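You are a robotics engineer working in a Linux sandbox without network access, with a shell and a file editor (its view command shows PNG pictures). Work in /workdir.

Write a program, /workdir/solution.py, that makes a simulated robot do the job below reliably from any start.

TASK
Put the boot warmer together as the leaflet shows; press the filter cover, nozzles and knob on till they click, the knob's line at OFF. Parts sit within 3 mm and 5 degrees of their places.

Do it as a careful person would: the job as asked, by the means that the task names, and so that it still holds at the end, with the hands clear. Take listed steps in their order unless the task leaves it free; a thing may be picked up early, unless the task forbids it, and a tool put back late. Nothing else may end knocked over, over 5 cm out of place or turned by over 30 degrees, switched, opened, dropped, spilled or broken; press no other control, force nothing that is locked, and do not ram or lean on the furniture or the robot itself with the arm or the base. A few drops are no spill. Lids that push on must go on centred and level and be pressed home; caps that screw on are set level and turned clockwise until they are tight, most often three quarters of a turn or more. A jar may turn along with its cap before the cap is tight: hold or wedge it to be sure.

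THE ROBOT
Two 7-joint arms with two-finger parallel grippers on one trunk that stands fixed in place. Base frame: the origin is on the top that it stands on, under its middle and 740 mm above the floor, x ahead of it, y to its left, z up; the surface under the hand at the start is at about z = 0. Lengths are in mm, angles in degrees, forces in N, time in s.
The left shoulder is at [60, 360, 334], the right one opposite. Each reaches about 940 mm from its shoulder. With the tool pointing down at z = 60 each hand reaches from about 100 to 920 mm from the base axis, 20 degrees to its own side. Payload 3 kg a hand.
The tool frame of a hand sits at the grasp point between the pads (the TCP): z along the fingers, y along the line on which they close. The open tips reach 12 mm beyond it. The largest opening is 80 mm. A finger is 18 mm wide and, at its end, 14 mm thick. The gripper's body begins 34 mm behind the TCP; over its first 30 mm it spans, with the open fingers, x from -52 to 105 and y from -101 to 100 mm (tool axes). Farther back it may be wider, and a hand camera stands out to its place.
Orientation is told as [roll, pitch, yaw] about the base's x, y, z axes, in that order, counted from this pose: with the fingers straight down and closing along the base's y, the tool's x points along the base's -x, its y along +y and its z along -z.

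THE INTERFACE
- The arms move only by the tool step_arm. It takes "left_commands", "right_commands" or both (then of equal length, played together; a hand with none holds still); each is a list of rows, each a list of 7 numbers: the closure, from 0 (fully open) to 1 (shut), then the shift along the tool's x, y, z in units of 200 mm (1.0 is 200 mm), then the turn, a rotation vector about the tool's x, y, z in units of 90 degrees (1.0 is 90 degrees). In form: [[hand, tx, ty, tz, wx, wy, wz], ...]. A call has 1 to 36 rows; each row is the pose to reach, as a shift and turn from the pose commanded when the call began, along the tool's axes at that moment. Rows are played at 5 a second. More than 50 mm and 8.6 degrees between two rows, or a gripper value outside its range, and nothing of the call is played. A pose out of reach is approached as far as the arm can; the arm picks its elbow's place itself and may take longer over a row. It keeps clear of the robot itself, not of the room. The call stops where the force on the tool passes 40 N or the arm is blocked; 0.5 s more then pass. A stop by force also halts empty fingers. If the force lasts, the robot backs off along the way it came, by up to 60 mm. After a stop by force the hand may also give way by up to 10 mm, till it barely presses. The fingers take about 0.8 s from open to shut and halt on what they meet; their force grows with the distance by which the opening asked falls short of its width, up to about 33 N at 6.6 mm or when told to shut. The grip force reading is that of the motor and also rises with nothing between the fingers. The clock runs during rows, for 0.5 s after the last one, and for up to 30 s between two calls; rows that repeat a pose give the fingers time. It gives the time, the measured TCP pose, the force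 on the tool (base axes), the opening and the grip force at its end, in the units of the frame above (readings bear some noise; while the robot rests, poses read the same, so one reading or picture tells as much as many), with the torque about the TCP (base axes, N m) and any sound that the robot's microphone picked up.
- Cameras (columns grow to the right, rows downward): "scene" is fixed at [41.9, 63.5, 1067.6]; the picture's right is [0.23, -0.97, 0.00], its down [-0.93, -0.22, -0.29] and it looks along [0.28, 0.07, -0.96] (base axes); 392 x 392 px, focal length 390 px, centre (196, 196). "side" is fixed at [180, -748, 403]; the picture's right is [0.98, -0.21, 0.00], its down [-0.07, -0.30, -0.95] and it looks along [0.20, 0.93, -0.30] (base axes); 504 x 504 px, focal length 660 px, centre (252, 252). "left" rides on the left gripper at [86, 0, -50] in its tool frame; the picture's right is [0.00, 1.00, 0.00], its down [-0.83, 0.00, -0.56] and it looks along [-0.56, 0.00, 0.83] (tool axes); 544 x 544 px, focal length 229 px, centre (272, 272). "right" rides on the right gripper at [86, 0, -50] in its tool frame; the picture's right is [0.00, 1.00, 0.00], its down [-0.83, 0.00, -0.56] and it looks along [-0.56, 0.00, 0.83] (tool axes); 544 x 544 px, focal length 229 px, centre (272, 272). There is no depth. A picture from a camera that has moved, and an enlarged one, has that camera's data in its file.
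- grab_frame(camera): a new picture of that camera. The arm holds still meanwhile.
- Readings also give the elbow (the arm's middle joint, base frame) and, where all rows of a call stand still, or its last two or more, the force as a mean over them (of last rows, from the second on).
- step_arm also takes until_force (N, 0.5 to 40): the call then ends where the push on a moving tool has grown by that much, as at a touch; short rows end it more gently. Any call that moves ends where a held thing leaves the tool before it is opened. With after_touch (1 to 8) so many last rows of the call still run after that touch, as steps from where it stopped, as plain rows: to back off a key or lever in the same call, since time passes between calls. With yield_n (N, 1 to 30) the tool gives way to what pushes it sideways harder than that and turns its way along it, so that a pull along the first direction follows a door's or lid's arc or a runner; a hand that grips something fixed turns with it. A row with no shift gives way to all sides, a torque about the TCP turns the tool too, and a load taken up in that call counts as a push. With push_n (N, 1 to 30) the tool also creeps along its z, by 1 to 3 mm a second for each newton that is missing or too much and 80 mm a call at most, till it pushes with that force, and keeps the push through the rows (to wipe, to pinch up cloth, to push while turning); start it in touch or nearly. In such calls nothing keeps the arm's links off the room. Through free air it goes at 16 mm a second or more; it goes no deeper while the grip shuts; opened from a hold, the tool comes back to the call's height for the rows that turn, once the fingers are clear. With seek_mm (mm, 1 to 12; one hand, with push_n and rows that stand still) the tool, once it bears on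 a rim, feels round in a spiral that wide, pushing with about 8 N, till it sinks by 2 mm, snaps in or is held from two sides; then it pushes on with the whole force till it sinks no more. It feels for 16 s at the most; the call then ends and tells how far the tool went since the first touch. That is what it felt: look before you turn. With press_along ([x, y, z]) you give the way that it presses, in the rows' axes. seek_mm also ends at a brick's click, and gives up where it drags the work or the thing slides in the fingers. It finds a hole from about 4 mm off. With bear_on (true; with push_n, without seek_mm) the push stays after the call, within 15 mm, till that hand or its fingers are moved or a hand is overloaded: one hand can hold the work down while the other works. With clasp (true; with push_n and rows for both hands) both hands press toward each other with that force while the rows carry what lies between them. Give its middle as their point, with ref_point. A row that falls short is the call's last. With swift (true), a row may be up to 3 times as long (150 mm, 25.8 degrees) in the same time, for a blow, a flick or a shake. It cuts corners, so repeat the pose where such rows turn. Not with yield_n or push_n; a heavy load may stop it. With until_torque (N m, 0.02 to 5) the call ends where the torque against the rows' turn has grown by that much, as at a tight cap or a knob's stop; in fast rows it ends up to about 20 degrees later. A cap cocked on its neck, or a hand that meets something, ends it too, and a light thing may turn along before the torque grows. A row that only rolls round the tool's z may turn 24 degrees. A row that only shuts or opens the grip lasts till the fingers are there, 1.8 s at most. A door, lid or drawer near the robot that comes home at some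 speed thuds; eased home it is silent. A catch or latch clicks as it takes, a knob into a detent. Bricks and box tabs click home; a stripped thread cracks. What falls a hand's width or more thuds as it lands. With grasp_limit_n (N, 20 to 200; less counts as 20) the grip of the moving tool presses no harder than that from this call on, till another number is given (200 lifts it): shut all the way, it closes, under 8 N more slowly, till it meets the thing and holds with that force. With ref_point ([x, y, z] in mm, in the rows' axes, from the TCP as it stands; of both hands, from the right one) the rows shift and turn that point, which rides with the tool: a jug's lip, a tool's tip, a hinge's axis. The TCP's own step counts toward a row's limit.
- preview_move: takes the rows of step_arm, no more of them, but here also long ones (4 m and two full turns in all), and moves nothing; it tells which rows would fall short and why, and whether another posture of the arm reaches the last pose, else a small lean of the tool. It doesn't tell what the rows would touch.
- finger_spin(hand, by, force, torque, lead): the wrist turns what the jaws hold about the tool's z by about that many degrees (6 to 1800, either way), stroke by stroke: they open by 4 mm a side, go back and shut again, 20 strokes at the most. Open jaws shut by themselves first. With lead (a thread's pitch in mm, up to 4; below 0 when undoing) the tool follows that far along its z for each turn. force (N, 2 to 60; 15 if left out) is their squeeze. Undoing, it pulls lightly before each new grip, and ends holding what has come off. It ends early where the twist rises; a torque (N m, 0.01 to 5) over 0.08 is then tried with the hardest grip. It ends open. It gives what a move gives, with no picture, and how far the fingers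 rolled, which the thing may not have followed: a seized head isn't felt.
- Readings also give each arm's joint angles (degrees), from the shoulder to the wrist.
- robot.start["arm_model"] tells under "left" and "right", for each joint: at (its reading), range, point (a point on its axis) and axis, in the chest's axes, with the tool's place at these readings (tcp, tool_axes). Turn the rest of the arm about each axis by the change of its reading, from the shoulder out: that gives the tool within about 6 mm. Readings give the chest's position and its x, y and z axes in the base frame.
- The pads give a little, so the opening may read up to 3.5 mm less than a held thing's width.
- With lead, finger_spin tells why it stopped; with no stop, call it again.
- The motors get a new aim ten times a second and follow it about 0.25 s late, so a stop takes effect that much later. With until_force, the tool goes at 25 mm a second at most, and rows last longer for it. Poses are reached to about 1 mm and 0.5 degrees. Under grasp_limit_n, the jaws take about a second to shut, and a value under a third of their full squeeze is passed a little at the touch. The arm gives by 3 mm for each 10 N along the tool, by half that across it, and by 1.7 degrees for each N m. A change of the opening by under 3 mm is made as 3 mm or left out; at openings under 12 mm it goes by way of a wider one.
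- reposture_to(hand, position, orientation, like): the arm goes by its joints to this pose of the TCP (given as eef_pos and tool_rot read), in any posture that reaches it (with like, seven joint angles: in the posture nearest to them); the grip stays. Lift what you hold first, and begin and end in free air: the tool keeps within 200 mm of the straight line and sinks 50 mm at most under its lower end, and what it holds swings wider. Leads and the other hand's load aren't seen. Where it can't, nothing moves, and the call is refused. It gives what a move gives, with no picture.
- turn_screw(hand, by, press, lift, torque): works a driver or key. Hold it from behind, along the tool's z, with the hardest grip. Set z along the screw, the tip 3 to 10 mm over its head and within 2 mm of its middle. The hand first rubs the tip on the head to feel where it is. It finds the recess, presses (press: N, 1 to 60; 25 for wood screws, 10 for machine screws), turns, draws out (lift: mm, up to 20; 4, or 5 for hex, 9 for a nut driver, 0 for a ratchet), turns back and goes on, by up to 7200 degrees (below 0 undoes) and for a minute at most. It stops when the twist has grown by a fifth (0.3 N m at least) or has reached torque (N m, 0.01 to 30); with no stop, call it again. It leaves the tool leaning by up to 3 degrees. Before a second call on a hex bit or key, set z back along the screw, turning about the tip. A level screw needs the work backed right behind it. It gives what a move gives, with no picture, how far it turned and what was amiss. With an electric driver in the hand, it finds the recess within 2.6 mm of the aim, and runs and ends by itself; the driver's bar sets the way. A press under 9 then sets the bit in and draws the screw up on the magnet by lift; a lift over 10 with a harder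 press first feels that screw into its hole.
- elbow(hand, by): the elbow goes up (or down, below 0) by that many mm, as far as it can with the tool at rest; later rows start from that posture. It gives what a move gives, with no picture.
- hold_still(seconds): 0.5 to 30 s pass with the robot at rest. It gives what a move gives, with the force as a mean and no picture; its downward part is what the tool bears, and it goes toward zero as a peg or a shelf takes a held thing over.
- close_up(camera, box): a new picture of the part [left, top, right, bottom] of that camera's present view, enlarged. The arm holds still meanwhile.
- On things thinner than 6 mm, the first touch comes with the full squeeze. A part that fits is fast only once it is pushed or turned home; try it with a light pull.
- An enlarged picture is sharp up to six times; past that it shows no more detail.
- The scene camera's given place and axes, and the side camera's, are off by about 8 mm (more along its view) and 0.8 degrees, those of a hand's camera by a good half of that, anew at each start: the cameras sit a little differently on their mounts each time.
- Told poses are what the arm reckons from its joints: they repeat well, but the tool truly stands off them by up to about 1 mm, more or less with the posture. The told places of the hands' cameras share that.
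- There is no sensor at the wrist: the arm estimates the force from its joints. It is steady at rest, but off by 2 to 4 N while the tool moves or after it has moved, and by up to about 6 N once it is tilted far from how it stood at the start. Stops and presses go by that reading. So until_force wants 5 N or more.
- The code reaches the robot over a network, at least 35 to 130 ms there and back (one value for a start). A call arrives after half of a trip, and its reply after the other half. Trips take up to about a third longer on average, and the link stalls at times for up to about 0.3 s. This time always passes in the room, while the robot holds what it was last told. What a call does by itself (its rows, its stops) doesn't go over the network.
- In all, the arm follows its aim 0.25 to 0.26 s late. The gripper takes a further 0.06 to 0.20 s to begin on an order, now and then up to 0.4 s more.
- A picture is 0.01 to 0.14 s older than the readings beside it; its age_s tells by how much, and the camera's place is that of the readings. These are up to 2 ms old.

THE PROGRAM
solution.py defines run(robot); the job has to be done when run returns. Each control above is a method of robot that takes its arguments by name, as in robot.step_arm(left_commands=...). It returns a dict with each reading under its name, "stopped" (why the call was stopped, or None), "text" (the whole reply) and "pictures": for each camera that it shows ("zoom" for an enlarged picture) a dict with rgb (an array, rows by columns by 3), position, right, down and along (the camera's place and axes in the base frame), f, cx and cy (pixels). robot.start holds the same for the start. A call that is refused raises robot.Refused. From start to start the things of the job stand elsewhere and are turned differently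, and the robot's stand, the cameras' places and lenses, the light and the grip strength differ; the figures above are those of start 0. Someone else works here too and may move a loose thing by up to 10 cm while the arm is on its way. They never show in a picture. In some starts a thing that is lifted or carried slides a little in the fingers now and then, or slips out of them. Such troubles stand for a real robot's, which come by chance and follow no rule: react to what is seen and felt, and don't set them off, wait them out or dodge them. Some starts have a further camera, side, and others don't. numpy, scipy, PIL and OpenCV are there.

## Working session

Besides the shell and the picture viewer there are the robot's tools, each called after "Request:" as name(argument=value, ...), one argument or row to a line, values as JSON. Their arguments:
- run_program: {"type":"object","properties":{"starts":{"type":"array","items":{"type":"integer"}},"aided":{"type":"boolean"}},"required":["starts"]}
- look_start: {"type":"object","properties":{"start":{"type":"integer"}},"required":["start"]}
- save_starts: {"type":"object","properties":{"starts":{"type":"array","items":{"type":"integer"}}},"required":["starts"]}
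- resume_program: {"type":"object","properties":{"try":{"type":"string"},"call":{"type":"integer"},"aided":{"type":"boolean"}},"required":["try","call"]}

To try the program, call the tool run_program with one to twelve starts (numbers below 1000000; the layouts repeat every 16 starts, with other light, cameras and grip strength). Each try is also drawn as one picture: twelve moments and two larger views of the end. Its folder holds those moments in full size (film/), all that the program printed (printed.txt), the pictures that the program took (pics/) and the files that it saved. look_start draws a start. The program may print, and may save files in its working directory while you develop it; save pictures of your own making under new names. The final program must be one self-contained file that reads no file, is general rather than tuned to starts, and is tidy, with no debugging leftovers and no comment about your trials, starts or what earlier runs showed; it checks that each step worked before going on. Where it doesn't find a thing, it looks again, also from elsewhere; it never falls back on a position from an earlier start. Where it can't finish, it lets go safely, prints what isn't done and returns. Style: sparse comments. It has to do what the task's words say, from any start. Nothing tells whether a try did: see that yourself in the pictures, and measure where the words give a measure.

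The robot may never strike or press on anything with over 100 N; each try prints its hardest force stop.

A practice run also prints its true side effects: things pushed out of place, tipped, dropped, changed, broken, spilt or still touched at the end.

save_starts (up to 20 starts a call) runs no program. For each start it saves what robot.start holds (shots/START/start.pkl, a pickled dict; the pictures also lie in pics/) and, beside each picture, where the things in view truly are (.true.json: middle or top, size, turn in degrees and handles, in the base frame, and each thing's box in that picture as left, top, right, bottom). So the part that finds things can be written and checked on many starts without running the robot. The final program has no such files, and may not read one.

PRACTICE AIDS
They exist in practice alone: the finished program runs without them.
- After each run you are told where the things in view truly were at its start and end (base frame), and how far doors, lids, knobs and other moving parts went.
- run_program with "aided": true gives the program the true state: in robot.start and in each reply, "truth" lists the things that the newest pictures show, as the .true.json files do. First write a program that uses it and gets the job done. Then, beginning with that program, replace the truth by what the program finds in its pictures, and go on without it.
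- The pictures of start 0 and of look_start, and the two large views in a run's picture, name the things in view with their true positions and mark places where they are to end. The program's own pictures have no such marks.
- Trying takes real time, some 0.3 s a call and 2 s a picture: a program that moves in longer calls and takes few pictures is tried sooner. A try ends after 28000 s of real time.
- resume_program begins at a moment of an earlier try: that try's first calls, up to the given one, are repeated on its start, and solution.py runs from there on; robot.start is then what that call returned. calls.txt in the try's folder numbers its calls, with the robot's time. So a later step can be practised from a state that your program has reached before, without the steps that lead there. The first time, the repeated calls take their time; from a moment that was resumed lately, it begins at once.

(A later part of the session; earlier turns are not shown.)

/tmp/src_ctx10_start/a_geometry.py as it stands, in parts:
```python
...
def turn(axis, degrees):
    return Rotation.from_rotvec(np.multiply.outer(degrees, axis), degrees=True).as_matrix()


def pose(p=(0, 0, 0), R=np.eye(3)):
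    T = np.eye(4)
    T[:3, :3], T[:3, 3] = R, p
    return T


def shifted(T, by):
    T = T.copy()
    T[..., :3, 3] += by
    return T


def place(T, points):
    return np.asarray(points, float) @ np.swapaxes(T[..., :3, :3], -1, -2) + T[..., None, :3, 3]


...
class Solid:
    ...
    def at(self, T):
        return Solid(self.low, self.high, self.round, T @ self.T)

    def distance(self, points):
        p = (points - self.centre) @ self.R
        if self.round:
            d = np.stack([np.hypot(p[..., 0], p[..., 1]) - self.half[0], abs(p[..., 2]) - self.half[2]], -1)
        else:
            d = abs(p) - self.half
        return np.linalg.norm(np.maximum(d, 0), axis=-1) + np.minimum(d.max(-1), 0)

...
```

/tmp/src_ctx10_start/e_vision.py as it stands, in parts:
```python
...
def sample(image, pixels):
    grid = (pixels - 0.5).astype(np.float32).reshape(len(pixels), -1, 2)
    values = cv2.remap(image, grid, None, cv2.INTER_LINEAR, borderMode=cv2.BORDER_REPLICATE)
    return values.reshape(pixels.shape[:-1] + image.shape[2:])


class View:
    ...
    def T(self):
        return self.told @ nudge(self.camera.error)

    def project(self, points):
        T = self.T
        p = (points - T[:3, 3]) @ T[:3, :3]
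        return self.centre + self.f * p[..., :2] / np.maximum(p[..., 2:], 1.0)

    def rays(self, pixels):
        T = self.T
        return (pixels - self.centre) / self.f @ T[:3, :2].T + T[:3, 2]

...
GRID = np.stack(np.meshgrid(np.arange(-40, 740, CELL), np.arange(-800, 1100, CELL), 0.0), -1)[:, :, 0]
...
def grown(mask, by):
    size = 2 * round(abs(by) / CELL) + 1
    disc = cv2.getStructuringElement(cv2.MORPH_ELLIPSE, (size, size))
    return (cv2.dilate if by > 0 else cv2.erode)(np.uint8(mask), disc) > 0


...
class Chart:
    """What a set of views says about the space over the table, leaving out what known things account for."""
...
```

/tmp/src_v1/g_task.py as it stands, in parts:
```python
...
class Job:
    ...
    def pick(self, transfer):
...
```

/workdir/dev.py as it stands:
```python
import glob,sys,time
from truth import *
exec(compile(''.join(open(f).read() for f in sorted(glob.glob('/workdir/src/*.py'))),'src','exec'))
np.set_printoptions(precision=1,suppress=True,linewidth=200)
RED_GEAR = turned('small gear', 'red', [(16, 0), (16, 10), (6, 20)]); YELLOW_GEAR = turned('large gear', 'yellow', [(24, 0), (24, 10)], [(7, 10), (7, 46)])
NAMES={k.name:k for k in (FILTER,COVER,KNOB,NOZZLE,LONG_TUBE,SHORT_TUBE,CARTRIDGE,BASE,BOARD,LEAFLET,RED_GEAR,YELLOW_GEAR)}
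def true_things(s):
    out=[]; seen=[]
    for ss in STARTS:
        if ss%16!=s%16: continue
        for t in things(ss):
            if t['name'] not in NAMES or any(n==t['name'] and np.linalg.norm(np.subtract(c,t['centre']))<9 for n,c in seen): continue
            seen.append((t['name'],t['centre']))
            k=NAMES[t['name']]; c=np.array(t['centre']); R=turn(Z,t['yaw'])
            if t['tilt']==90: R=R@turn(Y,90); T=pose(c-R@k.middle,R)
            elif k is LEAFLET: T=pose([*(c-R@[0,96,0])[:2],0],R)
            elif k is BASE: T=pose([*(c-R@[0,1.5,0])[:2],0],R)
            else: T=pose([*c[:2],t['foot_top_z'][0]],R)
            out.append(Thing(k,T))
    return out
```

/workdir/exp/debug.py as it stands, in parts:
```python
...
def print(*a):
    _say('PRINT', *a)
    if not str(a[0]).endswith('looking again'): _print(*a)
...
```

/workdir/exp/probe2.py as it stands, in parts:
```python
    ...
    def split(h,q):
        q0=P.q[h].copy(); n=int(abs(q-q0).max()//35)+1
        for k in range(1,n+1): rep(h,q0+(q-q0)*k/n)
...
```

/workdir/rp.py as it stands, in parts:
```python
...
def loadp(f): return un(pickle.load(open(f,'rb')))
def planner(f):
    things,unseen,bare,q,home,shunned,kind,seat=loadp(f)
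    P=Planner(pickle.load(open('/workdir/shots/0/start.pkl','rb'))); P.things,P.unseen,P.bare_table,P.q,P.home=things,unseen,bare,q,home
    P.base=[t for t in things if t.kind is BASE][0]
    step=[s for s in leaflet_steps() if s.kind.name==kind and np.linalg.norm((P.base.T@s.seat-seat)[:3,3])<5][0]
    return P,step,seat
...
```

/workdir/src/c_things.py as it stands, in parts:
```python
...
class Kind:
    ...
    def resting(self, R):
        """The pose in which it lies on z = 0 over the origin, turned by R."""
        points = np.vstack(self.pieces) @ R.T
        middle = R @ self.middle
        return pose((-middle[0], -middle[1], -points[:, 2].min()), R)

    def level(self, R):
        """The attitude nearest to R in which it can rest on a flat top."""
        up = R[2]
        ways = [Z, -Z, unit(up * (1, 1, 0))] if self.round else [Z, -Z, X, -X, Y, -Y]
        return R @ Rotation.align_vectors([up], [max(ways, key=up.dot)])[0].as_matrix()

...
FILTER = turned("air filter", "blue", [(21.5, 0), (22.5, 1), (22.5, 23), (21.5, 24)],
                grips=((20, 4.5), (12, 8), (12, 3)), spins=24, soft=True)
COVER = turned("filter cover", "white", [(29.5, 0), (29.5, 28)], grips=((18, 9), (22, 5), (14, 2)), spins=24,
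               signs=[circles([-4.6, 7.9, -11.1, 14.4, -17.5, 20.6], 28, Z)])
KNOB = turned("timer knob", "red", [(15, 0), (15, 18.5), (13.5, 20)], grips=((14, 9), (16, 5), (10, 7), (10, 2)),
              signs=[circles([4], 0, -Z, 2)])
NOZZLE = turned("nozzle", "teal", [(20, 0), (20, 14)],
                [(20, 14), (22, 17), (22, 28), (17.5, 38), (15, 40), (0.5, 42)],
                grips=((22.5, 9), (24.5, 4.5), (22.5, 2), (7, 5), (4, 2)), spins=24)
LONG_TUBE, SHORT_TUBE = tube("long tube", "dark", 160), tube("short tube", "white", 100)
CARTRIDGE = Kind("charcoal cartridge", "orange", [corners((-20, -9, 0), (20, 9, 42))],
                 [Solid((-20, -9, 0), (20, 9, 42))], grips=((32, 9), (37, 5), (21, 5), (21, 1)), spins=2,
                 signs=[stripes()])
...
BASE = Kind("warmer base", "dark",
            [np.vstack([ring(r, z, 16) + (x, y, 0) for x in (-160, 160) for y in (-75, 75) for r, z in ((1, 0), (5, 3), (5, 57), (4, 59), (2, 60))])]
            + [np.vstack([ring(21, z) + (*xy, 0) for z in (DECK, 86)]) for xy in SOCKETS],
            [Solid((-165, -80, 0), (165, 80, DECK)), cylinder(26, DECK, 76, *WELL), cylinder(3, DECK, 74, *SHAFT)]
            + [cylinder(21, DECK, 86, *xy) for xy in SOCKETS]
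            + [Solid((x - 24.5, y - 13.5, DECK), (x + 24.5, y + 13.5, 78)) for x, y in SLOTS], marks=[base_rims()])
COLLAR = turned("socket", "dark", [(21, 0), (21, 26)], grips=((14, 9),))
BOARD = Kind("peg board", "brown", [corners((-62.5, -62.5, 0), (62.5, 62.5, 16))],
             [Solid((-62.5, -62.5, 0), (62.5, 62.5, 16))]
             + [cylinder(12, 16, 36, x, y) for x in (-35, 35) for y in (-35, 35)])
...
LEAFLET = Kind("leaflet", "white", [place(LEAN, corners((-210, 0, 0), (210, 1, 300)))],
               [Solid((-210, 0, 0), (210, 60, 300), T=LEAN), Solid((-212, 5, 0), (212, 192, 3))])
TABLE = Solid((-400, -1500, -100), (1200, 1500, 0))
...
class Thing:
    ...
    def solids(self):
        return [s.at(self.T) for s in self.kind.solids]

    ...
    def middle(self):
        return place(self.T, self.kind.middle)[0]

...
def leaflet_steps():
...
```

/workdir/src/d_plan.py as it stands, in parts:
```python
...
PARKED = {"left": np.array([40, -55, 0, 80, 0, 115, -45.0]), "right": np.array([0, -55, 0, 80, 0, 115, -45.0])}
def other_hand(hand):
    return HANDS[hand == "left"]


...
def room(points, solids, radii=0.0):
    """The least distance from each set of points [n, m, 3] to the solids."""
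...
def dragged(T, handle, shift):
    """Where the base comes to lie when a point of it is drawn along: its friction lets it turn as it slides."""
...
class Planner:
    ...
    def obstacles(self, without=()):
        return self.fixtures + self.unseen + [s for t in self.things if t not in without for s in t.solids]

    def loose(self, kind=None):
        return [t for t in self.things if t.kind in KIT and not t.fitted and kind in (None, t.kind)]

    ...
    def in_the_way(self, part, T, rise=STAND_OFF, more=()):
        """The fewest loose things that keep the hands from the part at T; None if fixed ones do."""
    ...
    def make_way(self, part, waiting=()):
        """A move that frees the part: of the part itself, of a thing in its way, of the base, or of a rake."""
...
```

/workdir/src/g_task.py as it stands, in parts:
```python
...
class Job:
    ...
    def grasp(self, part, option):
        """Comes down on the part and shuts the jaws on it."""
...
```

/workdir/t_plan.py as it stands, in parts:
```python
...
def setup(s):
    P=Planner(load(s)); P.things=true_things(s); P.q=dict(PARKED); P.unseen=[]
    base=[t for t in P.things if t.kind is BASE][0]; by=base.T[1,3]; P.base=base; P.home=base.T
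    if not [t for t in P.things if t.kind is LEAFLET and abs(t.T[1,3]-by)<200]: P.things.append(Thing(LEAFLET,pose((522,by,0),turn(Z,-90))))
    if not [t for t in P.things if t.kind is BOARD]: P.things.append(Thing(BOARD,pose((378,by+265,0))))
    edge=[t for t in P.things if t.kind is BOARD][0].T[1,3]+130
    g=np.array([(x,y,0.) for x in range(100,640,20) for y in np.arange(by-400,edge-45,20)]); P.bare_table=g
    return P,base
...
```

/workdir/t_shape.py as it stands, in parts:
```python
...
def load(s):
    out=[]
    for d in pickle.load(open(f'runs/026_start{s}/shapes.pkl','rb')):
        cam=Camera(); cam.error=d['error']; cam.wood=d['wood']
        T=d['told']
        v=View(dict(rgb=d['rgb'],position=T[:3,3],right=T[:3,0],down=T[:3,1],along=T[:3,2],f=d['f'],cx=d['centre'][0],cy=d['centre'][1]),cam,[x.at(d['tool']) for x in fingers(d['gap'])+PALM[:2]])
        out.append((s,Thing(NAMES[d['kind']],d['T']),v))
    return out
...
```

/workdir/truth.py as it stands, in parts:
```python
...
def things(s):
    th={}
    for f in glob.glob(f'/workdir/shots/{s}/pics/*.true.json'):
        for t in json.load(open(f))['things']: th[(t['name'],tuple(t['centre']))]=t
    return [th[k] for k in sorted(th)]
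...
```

View /tmp/a.png

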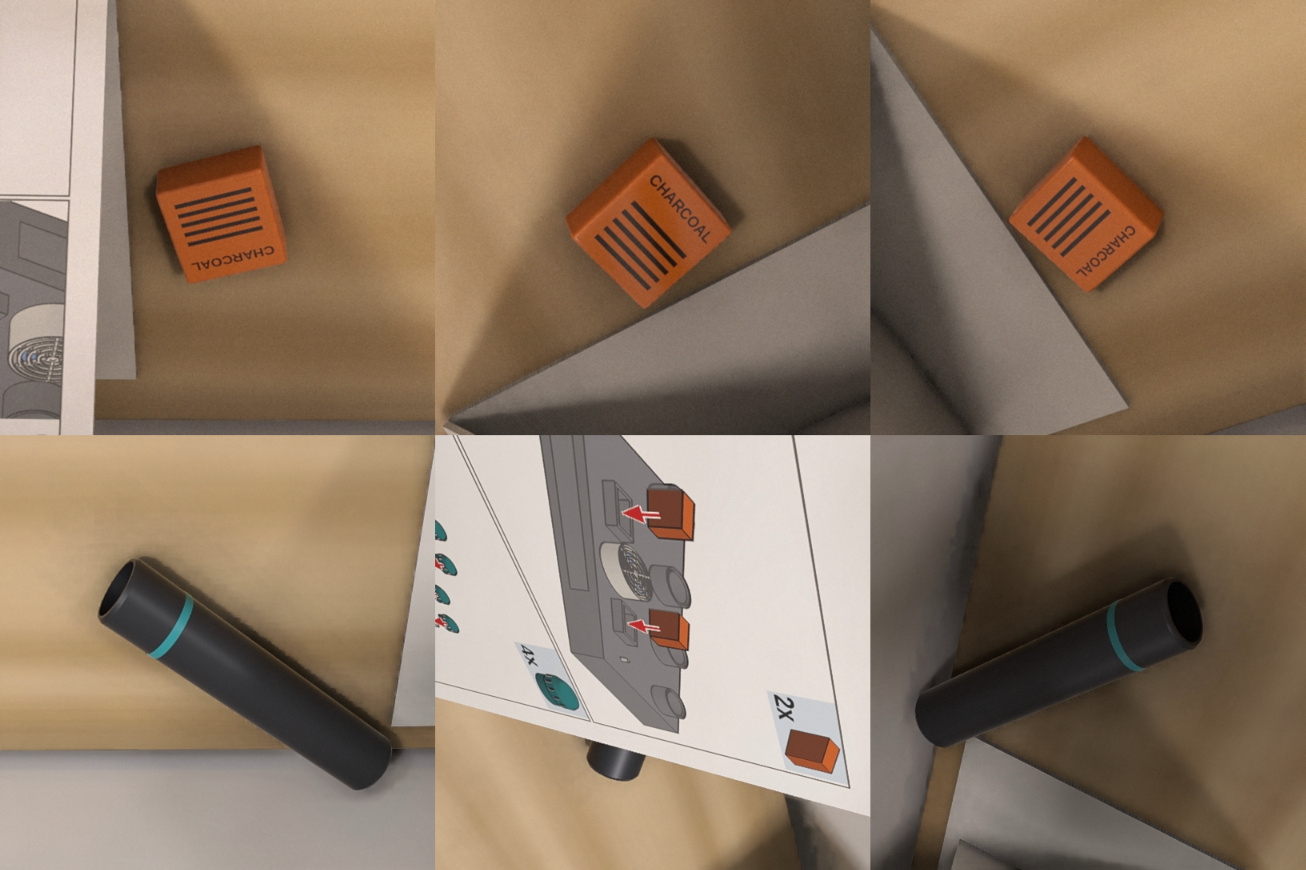

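View /tmp/b.png

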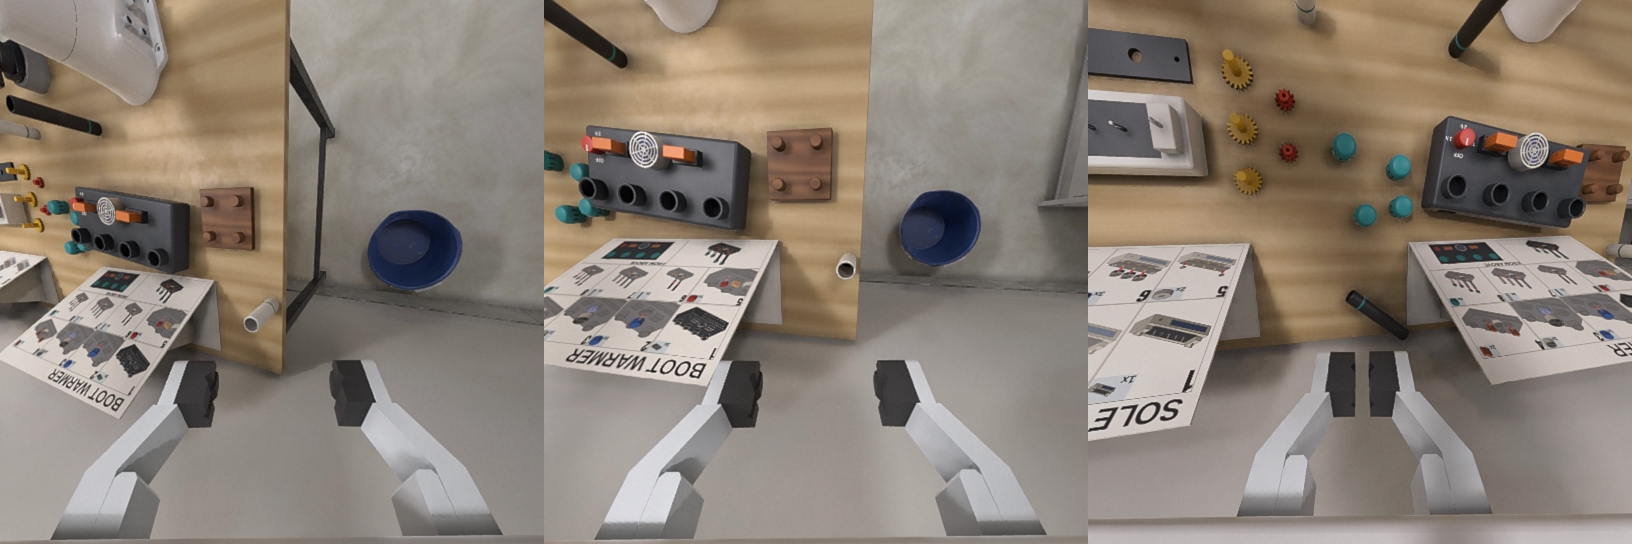

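```bash
cd /workdir && export OMP_NUM_THREADS=1 && python3 - <<'EOF'
import sys; sys.path.insert(0,'/workdir')
from rp import *
views,_=loadp(sorted(glob.glob('runs/044_start106/stock*.pkl'))[1])
def on(v,px,z):
    r=v.rays(np.array(px,float)); e=v.T[:3,3]; return e+r*((z-e[2])/r[:,2:])
print(on(views[1],[(330,291),(430,305),(535,320)],-740), on(views[2],[(330,277),(430,285),(535,293)],-740))
print(on(views[2],[(312,339),(240,337)],0), on(views[1],[(282,375)],0))
# rectified floor for a few runs
ims=[]
for d in ('044_start106','044_start111','044_start100','043_start80','043_start76','042_start68'):
    v=loadp(sorted(glob.glob(f'runs/{d}/stock*.pkl'))[0])[0][2]
    g=np.stack(np.meshgrid(np.arange(1000,1400,2.)+v.T[1,3]-700,np.arange(1000,500,-1.),-740.),-1)[:,:,0][...,[1,0,2]]
    im=np.ascontiguousarray(sample(v.rgb,v.project(g))[...,::-1])
    for x in (700,750,800,850,900): cv2.line(im,(0,1000-x),(12,1000-x),(0,255,255)); cv2.putText(im,str(x),(14,1004-x),0,.35,(0,255,255))
    ims.append(im)
cv2.imwrite('/tmp/a.png',np.hstack(ims))
EOF
```

```text
[[ 775.4  697.5 -740. ]
 [ 779.7 1146.8 -740. ]
 [ 784.4 1501.1 -740. ]] [[ 757.6  790.7 -740. ]
 [ 772.4 1270.2 -740. ]
 [ 784.  1709.2 -740. ]]
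[[733.9 704.6   0. ]
 [746.6 539.1   0. ]] [[737.5 705.2   0. ]]
```

View /tmp/a.png

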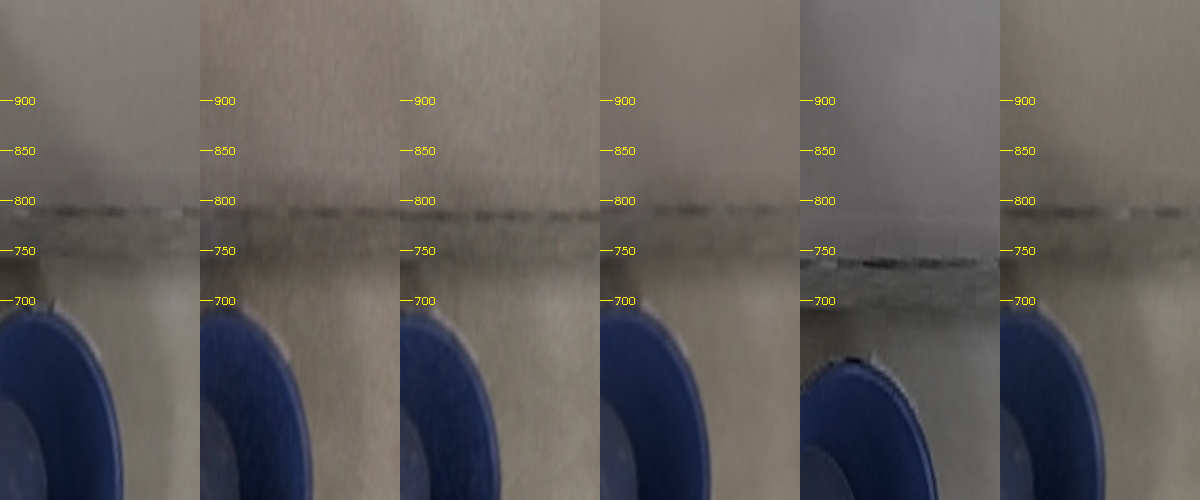

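```bash
cd /workdir && export OMP_NUM_THREADS=1 && cat > t_drop.py <<'EOF'
# t_drop.py seeds... : Monte Carlo of dropped parts; prints only how the planner copes
from t_plan import *
def short(k): return k.name.split()[-1][:4]
ATT={CARTRIDGE:[(X,90)]*5+[(Y,90),(Y,180),(Y,0)],KNOB:[(X,90),(X,180),(X,0)],COVER:[(X,180),(X,0),(X,180),(X,90)],FILTER:[(X,0)],NOZZLE:[(X,90),(X,90),(X,172),(X,0)],LONG_TUBE:[(X,90)],SHORT_TUBE:[(X,90)]}
def case(seed):
    rng=np.random.default_rng(seed); s=seed%16
    P,base=setup(s); steps=leaflet_steps(); k=rng.integers(13)
    lf=[t for t in P.things if t.kind is LEAFLET and abs(t.T[1,3]-base.T[1,3])<200][0]
    board=[t for t in P.things if t.kind is BOARD][0]; back=board.T[0,3]+357; edge=board.T[1,3]+125
    P.things.append(Thing(LEAFLET,pose((back-213,board.T[1,3]-995,0),turn(Z,-90))))
    if hasattr(P,'wall'): P.wall=wall_at(back)
    for st in steps[:k]:
        part=P.loose(st.kind)[rng.integers(len(P.loose(st.kind)))]; part.T=base.T@st.seat; part.fitted=True
    st=steps[k]; kind=st.kind; part=P.loose(kind)[rng.integers(len(P.loose(kind)))]; a,b=part.middle,(base.T@st.seat)[:3,3]
    others=[x for x in P.obstacles((part,)) if x is not TABLE]
    shell=np.vstack([*kind.pieces,kind.shell])
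    for n in range(300):
        if n%60==0: t=rng.uniform(0,0.8)*(rng.random()<0.7)
        p=a+t*(b-a)+rng.normal(0,50,3); axis,ang=ATT[kind][rng.integers(len(ATT[kind]))]
        deck=BASE.solids[0].at(base.T).distance(p*(1,1,0)+30*Z)<-8; p[2]=60.2*deck
        part.T=shifted(kind.resting(turn(Z,rng.uniform(0,360))@turn(axis,ang)),p)
        if -20<p[0]<back-10 and p[1]<edge-10 and room(place(part.T[None],shell),others)[0]>0: break
    local=place(np.linalg.inv(base.T),part.middle)[0]
    zone='deck' if deck else 'gap' if abs(local[0])<200 and local[1]>80 else 'back' if p[0]>520 else 'foot' if min(np.linalg.norm((p-c.shoulder)[:2]) for c in P.chains.values())<200 else 'mast' if np.hypot(*p[:2])<150 else 'other'
    return P,st,part,f'{seed} {short(kind)} {ang}{"xy"[axis.argmax()]} {zone} {part.middle[:2].round()} loc{local[:2].round()}: '
def play(P,st,part):
    base,line=P.base,''
    for n in range(9):
        if part.upright and P.in_the_way(part,part.T)==[]: return line+'UP'
        P.stuck=[]; t=P.make_way(part)
        if not t: return line+'NONE'
        h=t.pick.hand; P.q[other_hand(h)]=PARKED[other_hand(h)]; P.q[h]=t.put.q_above if t.put else t.pick.q_above
        if t.part.kind is COLLAR:
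            b0=base.T; base.T=dragged(base.T,t.part.T[:3,3],t.goal[:3,3]-t.part.T[:3,3]); line+='SLIDE | '
            for x in P.things:
                if x.fitted or x is part and x.middle[2]>62 and b0[2,3]==0 and BASE.solids[0].at(b0).distance(x.middle*(1,1,0)+30*Z)<0: x.T=base.T@np.linalg.inv(b0)@x.T
            continue
        if t.stroke: t.stroke[0].T=shifted(t.stroke[0].T,t.stroke[1]); line+=f'RAKE {t.stroke[1][:2].round()} | '; continue
        end=t.goal@t.spin
        if t.part is not part: t.part.T=end; line+=f'move {short(t.part.kind)} | '; continue
        line+=f"{h[0]} {t.pick.grasp.grip} w{t.pick.grasp.width:.0f} end {np.degrees(np.arccos(end[2,2].clip(-1,1))):.0f} c{t.cost:.0f} | "
        part.T=shifted(part.kind.resting(part.kind.level(end[:3,:3])),place(end,part.kind.middle)[0]*(1,1,0))
    return line+'LOOP'
if __name__=='__main__':
    for seed in map(int,sys.argv[1:]):
        t0=time.time(); P,st,part,line=case(seed)
        print(line+('EASY' if P.in_the_way(part,part.T)==[] else play(P,st,part)),'%.0f s'%(time.time()-t0),flush=True)
EOF
(timeout 560 python3 t_drop.py $(seq 0 2 239) > /tmp/d0a.txt 2>&1 &  timeout 560 python3 t_drop.py $(seq 1 2 239) > /tmp/d0b.txt 2>&1; wait); cat /tmp/d0[ab].txt | wc -l; cat /tmp/d0[ab].txt | grep -c EASY; cat /tmp/d0[ab].txt | grep -c " UP"; cat /tmp/d0[ab].txt | grep -E "NONE|LOOP|Error" | sort -k4,4 | cut -c1-150
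```

```text
146
95
21
118 tube 90x deck [413. 475.] loc[-77.  68.]: move tube | move nozz | move nozz | SLIDE | NONE 35 s
122 nozz 90x deck [373. 221.] loc[94. 15.]: NONE 9 s
15 nozz 90x deck [447.  39.] loc[98. 71.]: NONE 9 s
25 tube 90x deck [286. 436.] loc[-121.  -71.]: NONE 13 s
33 nozz 90x deck [355.  48.] loc[67. -2.]: NONE 9 s
5 tube 90x deck [397. 323.] loc[-93.  33.]: NONE 8 s
68 tube 90x deck [370. 387.] loc[-154.   -2.]: NONE 8 s
72 nozz 0x deck [422.  42.] loc[81. 17.]: NONE 32 s
80 nozz 90x deck [365.  46.] loc[89.  1.]: NONE 9 s
1 tube 90x foot [235. 316.] loc[-201. -122.]: RAKE [ -0. -77.] | NONE 48 s
22 nozz 90x foot [233. 318.] loc[  74. -118.]: NONE 8 s
58 tube 90x foot [141. 437.] loc[-122. -218.]: RAKE [ 30. -30.] | NONE 67 s
84 tube 90x foot [247. 396.] loc[-161. -125.]: NONE 10 s
0 nozz 90x gap [494. -50.] loc[189. 127.]: NONE 6 s
119 tube 90x gap [481. 155.] loc[-40. 123.]: NONE 8 s
139 tube 90x gap [465. 248.] loc[-42. 112.]: NONE 7 s
145 tube 90x gap [460. 185.] loc[-70. 102.]: NONE 8 s
161 nozz 90x gap [494.  28.] loc[ 87. 137.]: NONE 8 s
18 nozz 90x gap [480. 205.] loc[ 10. 121.]: NONE 8 s
26 nozz 172x gap [464. 284.] loc[ 31. 105.]: NONE 24 s
43 tube 90x gap [457. 164.] loc[ 41. 109.]: NONE 6 s
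6 tube 90x gap [471. 485.] loc[-85. 126.]: NONE 8 s
70 tube 90x gap [477. 574.] loc[-173.  135.]: NONE 7 s
75 tube 90x gap [463. 203.] loc[  2. 113.]: NONE 8 s
93 nozz 90x gap [491. 117.] loc[ -2. 133.]: NONE 9 s
99 nozz 90x gap [443.  73.] loc[ 57. 117.]: NONE 9 s
135 tube 90x other [461. 332.] loc[-217.  103.]: move tube | NONE 23 s
28 tube 90x other [229.  -3.] loc[  46. -113.]: NONE 7 s
65 cart 90x other [243. 166.] loc[ -51. -114.]: NONE 6 s
95 tube 90x other [269. 105.] loc[  20. -102.]: NONE 7 s
```

```bash
cd /workdir && export OMP_NUM_THREADS=1; grep -hE "^==.*ASIDE" runs/04[2-4]_*/debug.txt | sed 's/.*ASIDE//' | cut -c1-24 | sort | uniq -c | sort -k3,3n | awk '{printf "%s;", $0}' | tr -s ' '; echo; grep -E "^==" runs/044_start106/debug.txt | head -4 | cut -c1-200; python3 - <<'EOF'
import sys; sys.path.insert(0,'/workdir')
from rp import *
ims=[]
for d in ('044_start106','044_start111','043_start76','042_start70','042_start75','044_start101'):
    views,things=loadp(sorted(glob.glob(f'runs/{d}/stock*.pkl'))[0])
    P=Planner(pickle.load(open('/workdir/shots/0/start.pkl','rb')))
    c=Chart(views,P.fixtures); b=things[0].T[:3,3]
    im=np.uint8(np.stack([c.table*120,c.wood*200,grown(grown(c.wood,-12),12)*200],-1))
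    ims.append(im); print(d,b,GRID[c.table][:,:2].max(0),GRID[c.table][:,:2].min(0))
cv2.imwrite('/tmp/a.png',np.hstack(ims)[::-1])
EOF
```

```text
 1 [140. -80. 0.] tip 0 ; 2 [600. -60. 0.] tip 0 ; 1 [462.9 -36.8 60. ] tip; 1 [465.4 -36.1 60. ] tip; 1 [160. 80. 0.] tip 37; 2 [160. 80. 0.] tip 0 ; 1 [ 100. -140. 0.] tip; 2 [140. 100. 0.] tip 0 ; 1 [140. 120. 0.] tip 0 ; 1 [445.4 127.9 60. ] tip; 2 [ 140. -120. 0.] tip; 2 [140. 140. 0.] tip 0 ; 2 [160. 140. 0.] tip 37; 1 [451.6 146.4 60. ] tip; 1 [140. 160. 0.] tip 0 ; 1 [160. 160. 0.] tip 11; 1 [ 200. -180. 0.] tip; 1 [160. 200. 0.] tip 0 ; 1 [220. 200. 0.] tip 0 ; 1 [445. 241. 60.] tip 0 ; 1 [439.6 259.9 60. ] tip; 1 [449.4 263.3 60. ] tip; 1 [451.2 345.6 60. ] tip; 1 [450.8 345.8 60. ] tip; 1 [451. 346. 60.] tip 0 ; 1 [451.1 346.3 60. ] tip; 1 [441.5 387.2 60. ] tip; 1 [ 400. -100. 0.] tip; 1 [ 400. -120. 0.] tip; 1 [ 400. -140. 0.] tip; 1 [ 460. -240. 0.] tip; 2 [580. 460. 0.] tip 0 ; 1 [ 480. -160. 0.] tip; 1 [180. 520. 0.] tip 0 ; 2 [ 520. -240. 0.] tip; 1 [ 560. -120. 0.] tip; 2 [ 560. -240. 0.] tip; 1 [216.2 594.5 16. ] tip; 1 [230. 599.1 16. ] tip; 1 [180. 600. 0.] tip 0 ; 1 [580. 660. 0.] tip 0 ; 1 [560. 680. 0.] tip 0 ;
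== #70 air filter short tube [478.7 373.5  50. ] ASIDE [560. 680.   0.] tip 0 left tilt 0 z 84 cost 1 6 s
== #88 air filter socket [399.9 360.1  73. ] ASIDE [451.1 346.3  60. ] tip 0 left tilt 0 z 17 cost 7 6 s
== #102 air filter socket [426.  256.3  73. ] ASIDE [439.6 259.9  60. ] tip 0 left tilt 0 z 17 cost 5 7 s
== #114 air filter air filter [207.4 335.1  12. ] FIT right tilt -15 z 27 cost 20 3 s
044_start106 [357.9 315.    0. ] [736. 736.] [ -40. -576.]
044_start111 [370.4 132.3   0. ] [736. 520.] [ -40. -800.]
043_start76 [336.8  54.1   0. ] [688. 464.] [ -40. -800.]
042_start70 [349.5 396.8   0. ] [736. 820.] [ -40. -556.]
042_start75 [349.7 211.8   0. ] [736. 620.] [ -40. -676.]
044_start101 [360.7 231.8  -0. ] [736. 624.] [ -40. -764.]
```

View /tmp/a.png

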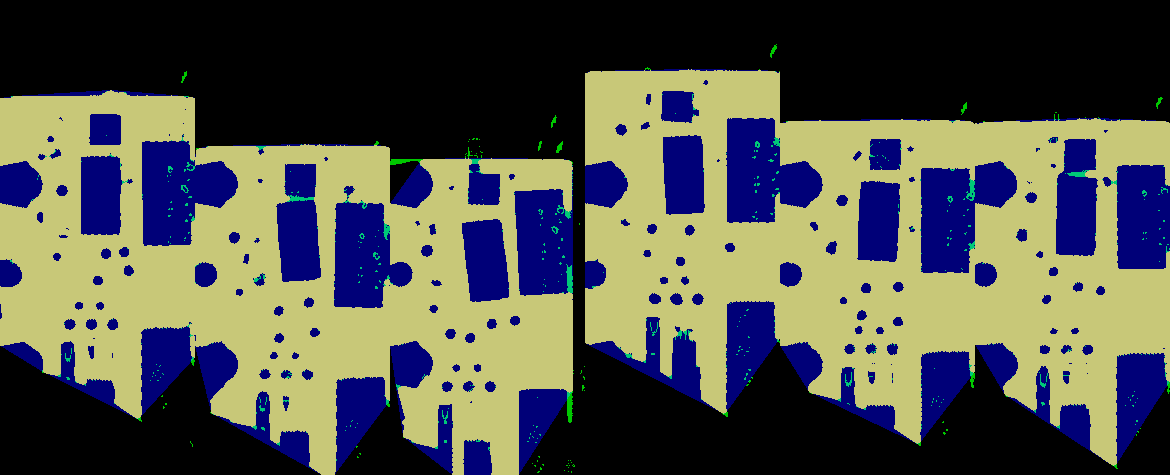

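```bash
cd /workdir && ls && wc -l src/*.py && cat build.sh && ls runs | tail -20
```

```text
__pycache__
build.sh
cal0.pkl
dev.py
dump.py
ed.py
exp
fitdim.py
lib0.py
mont.py
pics
probe_data.pkl
rect.py
rp.py
runs
shots
show.sh
solution.py
src
start0
sv.py
t_cal.py
t_col.py
t_dbg.py
t_deck.py
t_deck2.py
t_det.py
t_det2.py
t_det3.py
t_drop.py
t_end.py
t_face.py
t_fit.py
t_hard.py
t_held.py
t_held2.py
t_held3.py
t_held4.py
t_held5.py
t_lab.py
t_log.py
t_overlay.py
t_plan.py
t_probe.py
t_probe2.py
t_probe3.py
t_probe4.py
t_rand.py
t_shape.py
t_stat.py
t_stock.py
t_tumble.py
t_turn.py
t_why.py
t_why2.py
tile.py
tr.sh
truth.py
   104 src/a_geometry.py
   103 src/b_arm.py
   160 src/c_things.py
   540 src/d_plan.py
   652 src/e_vision.py
   156 src/f_robot.py
   488 src/g_task.py
  2203 total
#!/bin/bash
# build.sh [extra.py] : concatenates the sources (and an experiment) into solution.py
cd /workdir; cat src/*.py "$@" > solution.py; python3 -m py_compile solution.py
042_start72
042_start73
042_start74
042_start75
042_start77
043_start72
043_start76
043_start78
043_start80
043_start81
043_start82
043_start83
044_start100
044_start101
044_start102
044_start103
044_start105
044_start106
044_start109
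044_start111
```

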